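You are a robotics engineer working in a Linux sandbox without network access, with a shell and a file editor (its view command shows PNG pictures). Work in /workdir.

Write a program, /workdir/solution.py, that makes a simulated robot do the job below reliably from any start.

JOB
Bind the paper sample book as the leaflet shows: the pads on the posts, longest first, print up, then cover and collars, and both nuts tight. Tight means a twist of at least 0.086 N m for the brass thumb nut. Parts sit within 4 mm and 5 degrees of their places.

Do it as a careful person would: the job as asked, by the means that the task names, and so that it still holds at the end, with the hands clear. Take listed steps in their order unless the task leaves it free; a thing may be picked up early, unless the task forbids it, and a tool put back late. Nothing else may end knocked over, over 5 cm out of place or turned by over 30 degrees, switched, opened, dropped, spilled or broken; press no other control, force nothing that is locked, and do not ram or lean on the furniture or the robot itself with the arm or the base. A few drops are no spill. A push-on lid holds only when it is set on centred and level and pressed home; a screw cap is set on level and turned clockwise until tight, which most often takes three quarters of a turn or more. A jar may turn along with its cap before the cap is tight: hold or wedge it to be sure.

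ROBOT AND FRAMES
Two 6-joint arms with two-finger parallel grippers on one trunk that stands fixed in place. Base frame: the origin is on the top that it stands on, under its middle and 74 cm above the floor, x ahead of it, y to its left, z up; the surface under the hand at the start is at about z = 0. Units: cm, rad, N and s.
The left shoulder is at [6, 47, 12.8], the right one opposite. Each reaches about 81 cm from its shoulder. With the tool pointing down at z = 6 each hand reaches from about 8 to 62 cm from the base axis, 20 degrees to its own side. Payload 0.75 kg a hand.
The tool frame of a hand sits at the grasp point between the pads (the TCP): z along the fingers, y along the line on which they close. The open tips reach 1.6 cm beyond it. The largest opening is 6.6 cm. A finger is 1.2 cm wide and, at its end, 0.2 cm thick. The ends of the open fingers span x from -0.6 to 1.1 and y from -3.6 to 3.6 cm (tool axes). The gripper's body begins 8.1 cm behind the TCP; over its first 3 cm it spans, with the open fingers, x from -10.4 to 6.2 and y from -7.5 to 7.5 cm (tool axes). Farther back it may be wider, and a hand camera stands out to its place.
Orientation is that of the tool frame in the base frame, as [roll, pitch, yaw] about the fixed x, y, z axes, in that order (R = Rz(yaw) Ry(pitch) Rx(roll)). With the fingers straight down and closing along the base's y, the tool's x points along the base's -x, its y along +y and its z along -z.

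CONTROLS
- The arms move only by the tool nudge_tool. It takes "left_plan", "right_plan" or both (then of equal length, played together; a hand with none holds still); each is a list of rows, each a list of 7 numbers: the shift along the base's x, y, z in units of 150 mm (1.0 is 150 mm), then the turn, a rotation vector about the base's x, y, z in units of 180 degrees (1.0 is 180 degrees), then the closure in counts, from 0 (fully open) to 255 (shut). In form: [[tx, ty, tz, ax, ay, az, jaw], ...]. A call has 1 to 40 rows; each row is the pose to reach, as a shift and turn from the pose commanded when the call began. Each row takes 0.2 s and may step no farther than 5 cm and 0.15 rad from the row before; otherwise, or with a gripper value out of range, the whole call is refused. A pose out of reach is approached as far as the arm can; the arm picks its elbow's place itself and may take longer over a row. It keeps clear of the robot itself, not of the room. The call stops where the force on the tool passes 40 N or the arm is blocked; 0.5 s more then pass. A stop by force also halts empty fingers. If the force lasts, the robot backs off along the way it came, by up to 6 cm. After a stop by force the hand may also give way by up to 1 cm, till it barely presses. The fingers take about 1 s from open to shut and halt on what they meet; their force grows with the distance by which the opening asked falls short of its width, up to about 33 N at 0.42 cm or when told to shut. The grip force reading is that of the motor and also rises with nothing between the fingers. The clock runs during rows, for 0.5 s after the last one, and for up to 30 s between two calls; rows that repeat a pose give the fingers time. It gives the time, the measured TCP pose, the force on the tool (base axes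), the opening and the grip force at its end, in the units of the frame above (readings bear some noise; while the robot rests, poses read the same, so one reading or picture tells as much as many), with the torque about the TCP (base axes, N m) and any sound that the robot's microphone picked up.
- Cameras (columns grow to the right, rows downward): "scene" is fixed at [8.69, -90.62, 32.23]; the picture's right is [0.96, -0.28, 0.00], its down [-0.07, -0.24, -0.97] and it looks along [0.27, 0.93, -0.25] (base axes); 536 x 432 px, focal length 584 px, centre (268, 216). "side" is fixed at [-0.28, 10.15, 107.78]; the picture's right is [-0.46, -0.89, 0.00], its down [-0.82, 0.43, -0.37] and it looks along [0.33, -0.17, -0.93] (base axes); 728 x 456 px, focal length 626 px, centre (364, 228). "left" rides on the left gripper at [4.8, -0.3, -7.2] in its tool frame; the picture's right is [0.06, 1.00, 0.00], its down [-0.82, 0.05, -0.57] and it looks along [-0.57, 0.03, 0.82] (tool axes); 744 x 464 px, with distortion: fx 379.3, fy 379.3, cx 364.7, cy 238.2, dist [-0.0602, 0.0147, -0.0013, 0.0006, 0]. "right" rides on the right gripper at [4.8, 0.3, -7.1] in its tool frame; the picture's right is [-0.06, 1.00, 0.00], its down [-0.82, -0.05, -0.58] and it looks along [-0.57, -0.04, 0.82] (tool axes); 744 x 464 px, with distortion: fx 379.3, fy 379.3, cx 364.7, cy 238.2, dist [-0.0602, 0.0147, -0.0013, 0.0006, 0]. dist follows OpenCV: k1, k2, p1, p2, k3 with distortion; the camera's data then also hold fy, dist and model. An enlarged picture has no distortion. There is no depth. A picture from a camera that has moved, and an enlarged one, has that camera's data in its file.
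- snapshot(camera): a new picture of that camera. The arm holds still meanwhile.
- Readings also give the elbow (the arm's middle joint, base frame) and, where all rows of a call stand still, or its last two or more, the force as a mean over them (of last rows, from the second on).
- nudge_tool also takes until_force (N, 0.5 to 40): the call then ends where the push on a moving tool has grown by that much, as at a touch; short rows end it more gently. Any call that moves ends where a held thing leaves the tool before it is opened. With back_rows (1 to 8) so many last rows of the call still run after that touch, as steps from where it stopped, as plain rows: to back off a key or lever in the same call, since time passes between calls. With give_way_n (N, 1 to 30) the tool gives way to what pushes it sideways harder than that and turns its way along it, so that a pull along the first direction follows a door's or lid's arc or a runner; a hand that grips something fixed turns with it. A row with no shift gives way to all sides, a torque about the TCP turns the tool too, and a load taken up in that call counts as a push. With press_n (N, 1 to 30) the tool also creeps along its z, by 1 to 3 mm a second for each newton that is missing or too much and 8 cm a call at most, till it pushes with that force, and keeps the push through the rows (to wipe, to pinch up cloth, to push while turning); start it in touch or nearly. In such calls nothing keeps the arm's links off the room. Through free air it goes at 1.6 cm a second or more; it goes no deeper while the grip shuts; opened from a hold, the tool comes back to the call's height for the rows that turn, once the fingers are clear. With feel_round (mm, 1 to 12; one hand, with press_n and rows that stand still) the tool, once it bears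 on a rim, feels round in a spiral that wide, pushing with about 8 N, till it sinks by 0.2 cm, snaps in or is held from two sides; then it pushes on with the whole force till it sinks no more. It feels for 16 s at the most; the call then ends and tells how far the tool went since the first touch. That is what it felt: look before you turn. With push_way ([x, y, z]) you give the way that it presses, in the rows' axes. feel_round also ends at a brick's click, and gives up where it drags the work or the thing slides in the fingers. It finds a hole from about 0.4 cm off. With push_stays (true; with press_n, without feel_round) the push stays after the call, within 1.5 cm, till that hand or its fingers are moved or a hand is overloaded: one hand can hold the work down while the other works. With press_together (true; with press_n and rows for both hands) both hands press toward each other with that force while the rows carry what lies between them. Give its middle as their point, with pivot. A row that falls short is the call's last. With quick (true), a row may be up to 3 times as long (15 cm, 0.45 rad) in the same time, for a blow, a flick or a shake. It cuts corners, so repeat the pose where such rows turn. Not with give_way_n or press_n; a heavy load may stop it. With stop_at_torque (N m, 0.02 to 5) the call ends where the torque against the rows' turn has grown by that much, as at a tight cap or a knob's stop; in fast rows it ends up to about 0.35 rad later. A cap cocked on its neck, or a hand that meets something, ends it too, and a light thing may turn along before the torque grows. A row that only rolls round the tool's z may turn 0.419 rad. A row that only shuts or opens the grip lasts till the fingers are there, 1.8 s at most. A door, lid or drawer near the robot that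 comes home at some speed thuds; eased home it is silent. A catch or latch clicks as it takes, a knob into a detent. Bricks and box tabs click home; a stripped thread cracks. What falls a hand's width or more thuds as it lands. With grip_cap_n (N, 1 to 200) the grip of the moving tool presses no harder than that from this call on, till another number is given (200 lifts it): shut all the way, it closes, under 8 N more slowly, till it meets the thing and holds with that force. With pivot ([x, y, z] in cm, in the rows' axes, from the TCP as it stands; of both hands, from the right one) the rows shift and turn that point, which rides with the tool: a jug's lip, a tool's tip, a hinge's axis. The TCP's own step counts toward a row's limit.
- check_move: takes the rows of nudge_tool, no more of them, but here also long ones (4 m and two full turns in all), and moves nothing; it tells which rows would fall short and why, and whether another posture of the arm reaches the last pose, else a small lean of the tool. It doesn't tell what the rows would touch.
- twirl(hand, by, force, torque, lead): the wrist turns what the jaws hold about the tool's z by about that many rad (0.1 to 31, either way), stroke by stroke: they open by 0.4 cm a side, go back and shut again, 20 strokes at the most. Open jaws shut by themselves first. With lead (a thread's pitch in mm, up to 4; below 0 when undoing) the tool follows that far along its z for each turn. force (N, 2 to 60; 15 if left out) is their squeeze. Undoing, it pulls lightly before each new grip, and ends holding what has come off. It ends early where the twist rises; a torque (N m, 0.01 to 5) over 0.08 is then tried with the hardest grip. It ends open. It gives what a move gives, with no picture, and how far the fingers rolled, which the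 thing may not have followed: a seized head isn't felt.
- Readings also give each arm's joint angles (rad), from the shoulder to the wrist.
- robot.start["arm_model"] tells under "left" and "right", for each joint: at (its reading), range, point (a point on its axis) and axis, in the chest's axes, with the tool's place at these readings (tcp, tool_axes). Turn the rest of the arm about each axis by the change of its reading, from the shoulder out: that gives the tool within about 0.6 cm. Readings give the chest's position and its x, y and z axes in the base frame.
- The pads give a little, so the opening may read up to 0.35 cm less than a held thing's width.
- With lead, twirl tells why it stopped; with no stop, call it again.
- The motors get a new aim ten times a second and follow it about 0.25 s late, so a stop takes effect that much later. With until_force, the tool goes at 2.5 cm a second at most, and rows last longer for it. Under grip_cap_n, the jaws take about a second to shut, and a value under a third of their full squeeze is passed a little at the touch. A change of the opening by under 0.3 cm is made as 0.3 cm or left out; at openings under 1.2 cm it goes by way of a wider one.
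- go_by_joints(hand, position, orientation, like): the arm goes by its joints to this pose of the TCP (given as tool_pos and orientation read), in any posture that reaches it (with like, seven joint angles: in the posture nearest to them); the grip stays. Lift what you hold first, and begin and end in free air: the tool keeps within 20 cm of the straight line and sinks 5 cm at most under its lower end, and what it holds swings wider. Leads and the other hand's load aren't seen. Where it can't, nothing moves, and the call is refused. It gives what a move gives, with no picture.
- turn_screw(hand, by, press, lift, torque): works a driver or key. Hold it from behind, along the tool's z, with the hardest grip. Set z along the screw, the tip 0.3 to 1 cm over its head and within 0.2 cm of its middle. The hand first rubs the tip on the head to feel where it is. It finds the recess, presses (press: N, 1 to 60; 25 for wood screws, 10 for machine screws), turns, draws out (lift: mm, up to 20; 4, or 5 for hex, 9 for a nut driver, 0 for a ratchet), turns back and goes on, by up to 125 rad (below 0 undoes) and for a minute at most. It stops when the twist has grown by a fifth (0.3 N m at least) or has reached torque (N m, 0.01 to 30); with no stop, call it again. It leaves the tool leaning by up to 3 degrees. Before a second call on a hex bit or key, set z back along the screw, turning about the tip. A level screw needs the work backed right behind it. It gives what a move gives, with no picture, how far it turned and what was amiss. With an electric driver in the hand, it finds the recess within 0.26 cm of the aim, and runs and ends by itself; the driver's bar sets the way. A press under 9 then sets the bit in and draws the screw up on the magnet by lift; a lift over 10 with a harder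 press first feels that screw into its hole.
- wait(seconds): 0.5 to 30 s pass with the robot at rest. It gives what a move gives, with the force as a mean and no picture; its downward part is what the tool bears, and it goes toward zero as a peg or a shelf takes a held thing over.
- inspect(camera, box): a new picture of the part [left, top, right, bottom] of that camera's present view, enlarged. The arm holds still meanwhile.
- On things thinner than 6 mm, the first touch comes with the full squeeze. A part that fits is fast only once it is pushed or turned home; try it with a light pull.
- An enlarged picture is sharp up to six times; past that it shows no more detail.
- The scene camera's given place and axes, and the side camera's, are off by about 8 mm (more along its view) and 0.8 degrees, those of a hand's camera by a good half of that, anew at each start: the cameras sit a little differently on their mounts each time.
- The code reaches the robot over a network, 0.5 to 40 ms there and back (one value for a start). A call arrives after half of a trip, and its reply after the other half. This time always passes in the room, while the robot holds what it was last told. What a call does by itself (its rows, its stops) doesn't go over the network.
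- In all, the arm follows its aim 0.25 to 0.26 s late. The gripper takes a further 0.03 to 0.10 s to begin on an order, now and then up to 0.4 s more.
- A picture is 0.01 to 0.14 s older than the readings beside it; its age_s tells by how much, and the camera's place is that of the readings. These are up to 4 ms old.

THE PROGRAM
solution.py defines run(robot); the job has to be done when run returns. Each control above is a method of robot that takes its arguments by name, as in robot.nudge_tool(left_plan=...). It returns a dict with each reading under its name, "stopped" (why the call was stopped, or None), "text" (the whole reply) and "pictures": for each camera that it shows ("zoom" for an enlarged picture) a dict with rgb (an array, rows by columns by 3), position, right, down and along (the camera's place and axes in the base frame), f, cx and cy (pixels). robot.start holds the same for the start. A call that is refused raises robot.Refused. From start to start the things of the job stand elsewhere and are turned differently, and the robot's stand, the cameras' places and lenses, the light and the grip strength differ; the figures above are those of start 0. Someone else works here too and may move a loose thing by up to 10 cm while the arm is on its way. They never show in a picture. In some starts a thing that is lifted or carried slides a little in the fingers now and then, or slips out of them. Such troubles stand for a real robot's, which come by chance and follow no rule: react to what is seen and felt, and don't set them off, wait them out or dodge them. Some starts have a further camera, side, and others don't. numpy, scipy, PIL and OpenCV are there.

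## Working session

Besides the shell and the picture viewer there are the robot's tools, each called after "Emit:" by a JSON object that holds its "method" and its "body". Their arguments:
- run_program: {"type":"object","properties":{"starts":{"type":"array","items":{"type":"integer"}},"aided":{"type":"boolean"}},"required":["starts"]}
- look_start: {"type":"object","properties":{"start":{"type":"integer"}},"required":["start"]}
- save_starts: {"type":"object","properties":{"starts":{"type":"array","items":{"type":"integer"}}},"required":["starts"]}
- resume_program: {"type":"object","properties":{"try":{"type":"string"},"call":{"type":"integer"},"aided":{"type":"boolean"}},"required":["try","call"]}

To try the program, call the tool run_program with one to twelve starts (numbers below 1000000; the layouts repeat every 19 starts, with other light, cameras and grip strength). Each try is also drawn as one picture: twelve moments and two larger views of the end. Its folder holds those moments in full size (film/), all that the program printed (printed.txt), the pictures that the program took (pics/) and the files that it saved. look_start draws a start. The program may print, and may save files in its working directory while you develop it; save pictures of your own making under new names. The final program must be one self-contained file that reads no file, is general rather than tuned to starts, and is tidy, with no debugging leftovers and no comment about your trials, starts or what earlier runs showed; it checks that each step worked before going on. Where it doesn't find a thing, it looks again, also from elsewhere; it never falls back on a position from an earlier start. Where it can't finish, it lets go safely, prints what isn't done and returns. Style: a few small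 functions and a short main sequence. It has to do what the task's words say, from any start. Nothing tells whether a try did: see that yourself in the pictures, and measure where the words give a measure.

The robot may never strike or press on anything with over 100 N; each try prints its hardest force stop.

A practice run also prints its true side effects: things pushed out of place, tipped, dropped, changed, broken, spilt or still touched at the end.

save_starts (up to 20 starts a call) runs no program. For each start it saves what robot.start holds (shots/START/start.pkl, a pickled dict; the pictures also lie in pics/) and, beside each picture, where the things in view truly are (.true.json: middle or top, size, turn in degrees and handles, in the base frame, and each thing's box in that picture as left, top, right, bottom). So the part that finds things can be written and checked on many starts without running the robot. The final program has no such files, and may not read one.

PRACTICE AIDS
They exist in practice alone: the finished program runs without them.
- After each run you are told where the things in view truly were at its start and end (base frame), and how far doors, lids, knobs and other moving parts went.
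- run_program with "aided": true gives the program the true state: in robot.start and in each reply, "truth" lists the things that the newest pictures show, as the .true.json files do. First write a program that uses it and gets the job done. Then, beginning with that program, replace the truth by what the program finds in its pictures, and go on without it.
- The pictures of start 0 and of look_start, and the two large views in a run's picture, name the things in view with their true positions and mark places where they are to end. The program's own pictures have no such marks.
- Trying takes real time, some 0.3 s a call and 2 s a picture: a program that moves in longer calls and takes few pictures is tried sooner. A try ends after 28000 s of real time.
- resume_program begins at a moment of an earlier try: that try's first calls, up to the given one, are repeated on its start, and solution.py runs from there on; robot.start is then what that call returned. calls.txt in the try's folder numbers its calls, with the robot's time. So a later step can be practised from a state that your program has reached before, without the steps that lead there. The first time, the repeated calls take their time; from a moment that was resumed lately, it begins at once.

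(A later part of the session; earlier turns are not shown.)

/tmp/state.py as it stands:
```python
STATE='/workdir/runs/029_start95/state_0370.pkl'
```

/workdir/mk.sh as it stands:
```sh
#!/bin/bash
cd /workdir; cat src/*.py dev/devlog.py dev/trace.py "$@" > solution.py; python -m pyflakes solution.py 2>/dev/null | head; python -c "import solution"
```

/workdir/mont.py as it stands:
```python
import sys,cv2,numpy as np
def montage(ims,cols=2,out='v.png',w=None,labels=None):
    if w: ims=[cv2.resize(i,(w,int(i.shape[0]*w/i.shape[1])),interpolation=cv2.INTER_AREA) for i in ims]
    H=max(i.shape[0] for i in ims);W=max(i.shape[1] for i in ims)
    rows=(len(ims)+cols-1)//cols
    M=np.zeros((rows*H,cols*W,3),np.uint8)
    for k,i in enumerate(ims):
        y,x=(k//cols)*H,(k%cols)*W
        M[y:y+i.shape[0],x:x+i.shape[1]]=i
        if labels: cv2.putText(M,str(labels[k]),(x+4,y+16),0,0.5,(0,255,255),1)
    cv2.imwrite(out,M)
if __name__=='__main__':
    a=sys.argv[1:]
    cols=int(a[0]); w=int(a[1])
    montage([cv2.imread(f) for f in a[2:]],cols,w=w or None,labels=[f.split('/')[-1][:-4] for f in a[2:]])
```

```bash
cd /workdir; ./mk.sh; cat dev/trace.py; cat dev/devlog.py; cat res.sh; cat dev/rest.py; ls runs | tail -20
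```

```text
import functools, os
T0=[None]
def fmt(g): return '%s %s'%((g[:3]*10).round(1),np.degrees(g[3:]).round(1))
TRACE=[]
def say(*a):
    TRACE.append('[%d] '%(T0[0].n if T0[0] else 0)+' '.join(str(x) for x in a))
FITS=[]
def dump(name,v,fits):
    FITS.append(dict(n=T0[0].n,name=name,side=v.arm.side,errors=v.arm.errors.copy(),lens=v.arm.lens,table=v.arm.table,guess=[f.guess for f in fits],pose=[f.pose for f in fits]))
    im=v.rgb[...,::-1].copy()
    for f in fits:
        for p,h,s in zip(v.pixels(apply(f.pose,f.points)),f.hits,f.shown):
            if s: cv2.circle(im,tuple(np.int32(np.clip(p,-999,9999)*16)),18,(0,255,0) if h else (0,0,255),-1,cv2.LINE_AA,4)
    cv2.imwrite('d%04d_%s.jpg'%(T0[0].n,name.replace(' ','')),im)
LAST=[None]
_fit=Fit.__init__
def fit_init(s,view,parts,guess,*a,**k):
    _fit(s,view,parts,guess,*a,**k);s.guess=guess;LAST[0]=s
Fit.__init__=fit_init
def wrap(owner,name,after):
    f=owner[name] if isinstance(owner,dict) else getattr(owner,name)
    @functools.wraps(f)
    def g(*a,**k):
        try: r=f(*a,**k)
        except Mishap as e:
            after(e,*a,**k);raise
        after(r,*a,**k);return r
    if isinstance(owner,dict): owner[name]=g
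    else: setattr(owner,name,g)
def fitnote(tag,ok,part_name):
    f=LAST[0];say(' ',tag,'ok' if ok else 'BAD','%.2f'%f.share,fmt(gap(f.guess,f.pose)),'at',f.pose[:3,3].round(2));dump(part_name+'_'+tag,f.view,[f])
def located(r,part,view,guess,held=False):
    if r: LAST[0]=r
    LAST[0].guess=guess;fitnote('held' if held else 'fit',r is not None,part.name)
wrap(globals(),'locate',located)
def ex(r,part,view,*a):
    if r: LAST[0]=r;fitnote('examine%d'%getattr(part,'tipped',0),True,part.name)
    else: say('  examine none');dump(part.name+'_none',view,[])
wrap(Round,'examine',ex)
G=globals()
wrap(G,'find_posts',lambda r,*a:fitnote('posts',r is not None,'post'))
def planned(r,bench,part):
    if r is None or isinstance(r,Mishap): return say('PLAN FAIL',part.name,part.place[:3,3].round(1))
    arm,src,f,l,tg,direct=r
    say('PLAN',part.name,arm.side,'from',src[:3,3].round(1),np.degrees(heading(src)).round(),'tilt',np.degrees(np.arccos(-f[2,2])).round(),'to',tg[:3,3].round(1),np.degrees(heading(tg)).round(),direct)
wrap(G,'plan',planned)
wrap(Arm,'settle',lambda r,a,fr,goal:say('  settle',fmt(gap(goal,a.tool@fr))))
wrap(Arm,'press',lambda r,a,goal:say('  press',fmt(gap(goal,a.tool)),a.reply[a.side+'_wrist_force']))
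wrap(Arm,'sink',lambda r,a,fr,h:say('  sink %.2f'%((a.tool@fr)[2,3]-h),a.tool[:3,3].round(2),a.reply[a.side+'_wrist_force']))
wrap(Arm,'hover',lambda r,a,g,h:say('  hover',fmt(gap(g,a.tool))))
wrap(G,'drag',lambda r,b,p:say('DRAG',r))
wrap(Arm,'grip',lambda r,a,j,**k:say('  grip',j,a.opening,a.tool[:3,3].round(2)) if j==SHUT else None)
wrap(Arm,'twist',lambda r,a:say('  twist',r if isinstance(r,Mishap) else round(r,3),'q5 %.2f'%a.q[5]))
wrap(Arm,'roll',lambda r,a,x,**k:say('  roll',a.q[5].round(2),a.tool[:3,3].round(2),a.reply[a.side+'_wrist_force'],a.reply[a.side+'_moment'],'STOP'*(r is True)))
_survey=survey
def survey(arms):
    T0[0].note('pic',what='survey');r=_survey(arms)
    T0[0].note('cal',cal=[(a.errors.copy(),a.lens) for a in arms],places=dict(r[0]));T0[0].note('pic',what='work');return r
_fetch=fetch
def fetch(bench,part):
    if part.place is None and (SEEN[-1:] and KEPT[0]!=len(SEEN) or part.is_round and getattr(part,'new',True)) and KEPT[1]<14:
        KEPT[0]=len(SEEN);KEPT[1]+=1;keep(T0[0],bench=bench,seats=list(part.seats),name=part.name)
    part.new=False
    return _fetch(bench,part)
KEPT=[0,0]
MOVES=[]
_move=Arm.move
def move(a,goal,*x,**k):
    q0,c0=a.q,a.command;_move(a,goal,*x,**k)
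    MOVES.append((T0[0].n,*gap(a.true(a.posture(goal))[0],a.tool),goal[2,3],*(a.q-q0),*(a.command-a.q),*abs(a.chain(a.q)[1][2,1:3]),a.q[2],a.side=='left',*(c0-q0)))
Arm.move=move
_print=print
SEEN=[]
def print(*a):
    say('PRINT',*a);t=' '.join(a)[:75];SEEN.append(t)
    if SEEN.count(t)<=2: _print('[%d]'%T0[0].n,t)
    if SEEN[-6:]==[t]*6: raise SystemError('stuck')
def keep(robot,**state):
    state['arms']=[{k:v for k,v in a.__dict__.items() if k not in('robot','reply')} for a in state['bench'].arms]
    b=state.pop('bench');state['bench']=dict(board=b.board,places=b.places,rounds=b.rounds,tried=b.tried,leads={k.name:v for k,v in b.leads.items()},shifts=b.shifts,bare=b.bare,height=b.height,table=b.table.__dict__)
    state['views']=[]
    state['bench']['table']={k:np.float32(v) if k in('tall','near') else v for k,v in state['bench']['table'].items()}
    pickle.dump(state,open('state_%04d.pkl'%robot.n,'wb'));say('STATE',robot.n)
def restore(robot,path):
    st=pickle.load(open(path,'rb'));b=Bench.__new__(Bench);b.__dict__.update(st['bench']);b.table=Table.__new__(Table);b.table.__dict__.update(st['bench']['table'])
    b.arms=[];b.leads={K:b.leads[K.name] for K in (Collar,Nut)}
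    for d in st['arms']:
        a=Arm.__new__(Arm);a.__dict__.update(d);a.robot=robot;a.take(robot.start);a.anchor();b.arms.append(a)
    b.views=[]
    for i,d in st['views']:
        v=View.__new__(View);v.__dict__.update(d);v.arm=b.arms[i];v.tones=tones(cv2.GaussianBlur(v.rgb,(3,3),0));b.views.append(v)
    return b,st
_run=globals().get('run')
def run(robot):
    robot=T0[0]=Log(robot)
    try: (globals().get('main') or _run)(robot)
    except SystemError: _print('stuck')
    finally:
        robot.save();np.save('moves.npy',MOVES);pickle.dump(FITS,open('fits.pkl','wb'));open('trace.txt','w').write('\n'.join(TRACE)+'\n')
import pickle, time
class Log:
    """dev wrapper: records calls and replies"""
    def __init__(s, robot):
        s._r=robot; s.log=[]; s.Refused=robot.Refused; s.start=robot.start; s.n=0
        s.log.append(dict(n=0,name='start',args={},rep=s._slim(robot.start)))
    def _slim(s,q):
        d={k:v for k,v in q.items() if k!='pictures'}
        d['pictures']={c:{k:v for k,v in p.items() if k!='rgb'} for c,p in q.get('pictures',{}).items()}
        return d
    def __getattr__(s,name):
        f=getattr(s._r,name)
        def g(**kw):
            s.n+=1
            q=f(**kw)
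            s.log.append(dict(n=s.n,name=name,args=kw,rep=s._slim(q)))
            return q
        return g
    def note(s,tag,**kw):
        s.log.append(dict(n=s.n,name='note',tag=tag,args=kw,rep={}))
    def save(s):
        pickle.dump(s.log,open('log.pkl','wb'))
#!/bin/bash
# res.sh state.pkl [extra files]
cd /workdir; s=$1; shift; echo "STATE='/workdir/$s'" > /tmp/state.py; ./mk.sh /tmp/state.py dev/rest.py "$@"

def main(robot):
    """go on from a saved state"""
    bench,st=restore(robot,STATE)
    parts=[Sheet(name,[pose((0,0,top))]) for name,top in zip(SHEETS,STACK)]
    for kind,height in((Collar,.3),(Nut,1.2)):
        seats=[pose((0,y,STACK[-1]+height)) for y in(-POST_Y,POST_Y)];parts+=[kind(seats),kind(seats)]
    while parts[0].name!=st['name']: parts.pop(0)
    if parts[0].is_round and len(st['seats'])==1: parts.pop(0);parts[0].seats[:]=st['seats']
    parts=parts[:globals().get('COUNT',99)]
    while parts and attempt(robot,parts[0].name,8,install,bench,parts[0]): parts.pop(0)
    attempt(robot,'hands',3,withdraw,bench.arms,bench,parts)
    print('left',str(len(parts)))
025_start76
026_start0
027_start78
027_start90
027_start91
027_start95
028_start95
029_start90
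029_start91
029_start95
030_start95
031_start95
032_start105
032_start107
032_start109
032_start110
032_start112
032_start114
032_start96
032_start99
```

```bash
cd /workdir; for r in 110 96 105 107; do echo == $r; grep -n -B7 -A3 "not where" runs/032_start$r/trace.txt | cut -c1-200 | head -40; done
```

```text
== 110
149-[296]   press [-0.3 -0.2 -0.7] [-0.1  0.2 -0.1] [3.7, -4.7, -1.3]
150-[301]   fit ok 0.90 [-1.  -0.7 -0.7] [-0.  -0.1 -0.1] at [40.74  0.32  6.92]
151-[301] STATE 301
152-[305]   examine0 ok 1.00 [ 0.7 -1.4  0.6] [-0. -0.  0.] at [ 54.07 -36.14   0.36]
153-[305] PLAN collar right from [ 54.1 -36.1   0.4] 0.0 tilt 12.0 to [40.8 -1.4  7.2] 15.0 True
154-[310]   fit ok 1.00 [-0.9  0.9  0.2] [-0.  0. -0.] at [ 53.98 -36.06   0.38]
155-[312]   fit BAD 0.00 [-3.5 -3.5  0. ] [0. 0. 0.] at [ 53.63 -36.41   0.38]
156:[312] PRINT collar: it is not where it was seen
157-[312] STATE 312
158-[346]   examine0 ok 1.00 [-1.   0.2  0.8] [ 0. -0.  0.] at [ 54.9  -29.73   0.38]
159-[346] PLAN collar right from [ 54.9 -29.7   0.4] 15.0 tilt 12.0 to [40.8 -1.4  7.2] 15.0 True
== 96
165-[351]   press [ 0.5 -0.2  1.2] [-0.1 -0.1  0.1] [7.9, -7.8, 1.7]
166-[356]   fit ok 0.89 [-0.1  0.4 -0.9] [-0.6  0.   0.1] at [41.09 10.59  6.84]
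167-[356] STATE 356
168-[359]   examine0 ok 1.00 [ 0.2 -0.8 -0.2] [ 0. -0.  0.] at [35.02 -6.33  0.28]
169-[359] PLAN collar left from [35.  -6.3  0.3] -60.0 tilt 12.0 to [41.  12.4  7.2] 1.0 True
170-[364]   fit ok 1.00 [-0.1  1.2 -0.2] [0. 0. 0.] at [35.   -6.21  0.26]
171-[366]   fit BAD 0.00 [-3.5 -3.5  0. ] [-0.  0.  0.] at [34.65 -6.56  0.26]
172:[366] PRINT collar: it is not where it was seen
173-[366] STATE 366
174-[369]   examine0 ok 1.00 [-0.1  1.3  0.9] [ 0. -0.  0.] at [34.24 17.63  0.39]
175-[369] PLAN collar left from [34.2 17.6  0.4] -75.0 tilt 0.0 to [41.  12.4  7.2] 1.0 True
== 105
263-[588]   roll 2.52 [40.55 -7.    9.23] [1.7, 2.9, 4.9] [-0.17, 0.17, 0.02] STOP
264-[594]   twist 0.127 q5 2.32
265-[596] STATE 596
266-[600]   examine0 ok 1.00 [-0.3 -1.1 -2.2] [-0.  0. -0.] at [ 50.22 -10.61   0.38]
267-[600] PLAN nut right from [ 50.2 -10.6   0.4] 165.0 tilt 0.0 to [40.4 -3.3  8.1] -1.0 True
268-[604]   fit ok 0.77 [0.1 1.4 0.4] [-0.  0.  0.] at [ 50.23 -10.47   0.43]
269-[606]   fit BAD 0.00 [-3.5 -3.5  0. ] [0. 0. 0.] at [ 49.88 -10.82   0.43]
270:[606] PRINT nut: it is not where it was seen
271-[606] STATE 606
272-[641]   examine0 ok 1.00 [ 0.7 -1.3 -0.3] [-0.  0. -0.] at [49.32 -4.38  0.57]
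273-[641] PLAN nut right from [49.3 -4.4  0.6] -90.0 tilt 12.0 to [ 20.  -20.    0.6] 30.0 False
== 107
163-[370]   press [ 0.  -0.5 -0.7] [0.  0.1 0. ] [7.1, -7.7, 2.2]
164-[375]   fit ok 0.89 [-0.4 -0.8 -0.5] [-0.1 -0.   0.3] at [40.62 10.13  6.92]
165-[375] STATE 375
166-[378]   examine0 ok 1.00 [-0.  -0.2 -0.6] [ 0. -0.  0.] at [ 49.25 -29.77   0.24]
167-[378] PLAN collar right from [ 49.2 -29.8   0.2] 15.0 tilt 24.0 to [40.6  8.4  7.2] 30.0 True
168-[381]   fit ok 1.00 [0.1 0.2 1. ] [-0.  0. -0.] at [ 49.26 -29.74   0.34]
169-[383]   fit BAD 0.00 [-3.5 -3.5  0. ] [0. 0. 0.] at [ 48.91 -30.09   0.34]
170:[383] PRINT collar: it is not where it was seen
171-[383] STATE 383
172-[388]   examine0 ok 1.00 [0.3 0.2 0.4] [0. 0. 0.] at [46.28  2.02  0.34]
173-[388] PLAN collar left from [46.3  2.   0.3] -15.0 tilt 12.0 to [40.6 12.   7.2] 0.0 True
--
258-[571]   fit ok 0.93 [-0.1  0.9 -0.3] [ 0.  0. -0.] at [40.64 12.11  8.16]
259-[572]   roll 2.69 [40.64 12.1   9.58] [-0.1, 1.3, 0.5] [-0.02, 0.04, -0.03] 
260-[573]   grip 255 1.44 [40.63 12.09  9.58]
261-[575]   roll 2.35 [40.62 12.2   9.57] [3.3, -2.5, 3.5] [0.14, 0.25, 0.01] STOP
262-[581]   twist 0.141 q5 2.16
263-[583] STATE 583
264-[586]   examine none
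265:[586] PRINT nut: it is not where it was seen
266-[586] STATE 586
267-[620]   examine0 ok 0.97 [ 0.7  0.9 -1.4] [ 0. -0.  0.] at [ 52.57 -25.16   0.46]
268-[620] PLAN nut right from [ 52.6 -25.2   0.5] 15.0 tilt 0.0 to [11.   1.   0.6] 45.0 False
```

```bash
cd /workdir; python mont.py 2 700 runs/032_start110/d0310_*.jpg runs/032_start110/d0312_*.jpg runs/032_start105/d0604_*.jpg runs/032_start105/d0606_*.jpg runs/032_start107/d0381*.jpg runs/032_start107/d0383*.jpg; ls runs/032_start107 | head -30
```

```text
calls.txt
d0037_blackpad_fit.jpg
d0039_blackpad_fit.jpg
d0044_blackpad_held.jpg
d0056_blackpad_fit.jpg
d0058_blackpad_fit.jpg
d0065_blackpad_held.jpg
d0067_blackpad_held.jpg
d0067_post_posts.jpg
d0082_blackpad_held.jpg
d0088_blackpad_fit.jpg
d0092_purplepad_fit.jpg
d0094_purplepad_fit.jpg
d0099_purplepad_held.jpg
d0101_post_posts.jpg
d0101_purplepad_held.jpg
d0114_purplepad_held.jpg
d0120_purplepad_fit.jpg
d0123_bluepad_fit.jpg
d0125_bluepad_fit.jpg
d0131_bluepad_held.jpg
d0133_bluepad_held.jpg
d0133_post_posts.jpg
d0143_bluepad_held.jpg
d0149_bluepad_fit.jpg
d0153_tealpad_fit.jpg
d0155_tealpad_fit.jpg
d0160_tealpad_held.jpg
d0162_post_posts.jpg
d0162_tealpad_held.jpg
```

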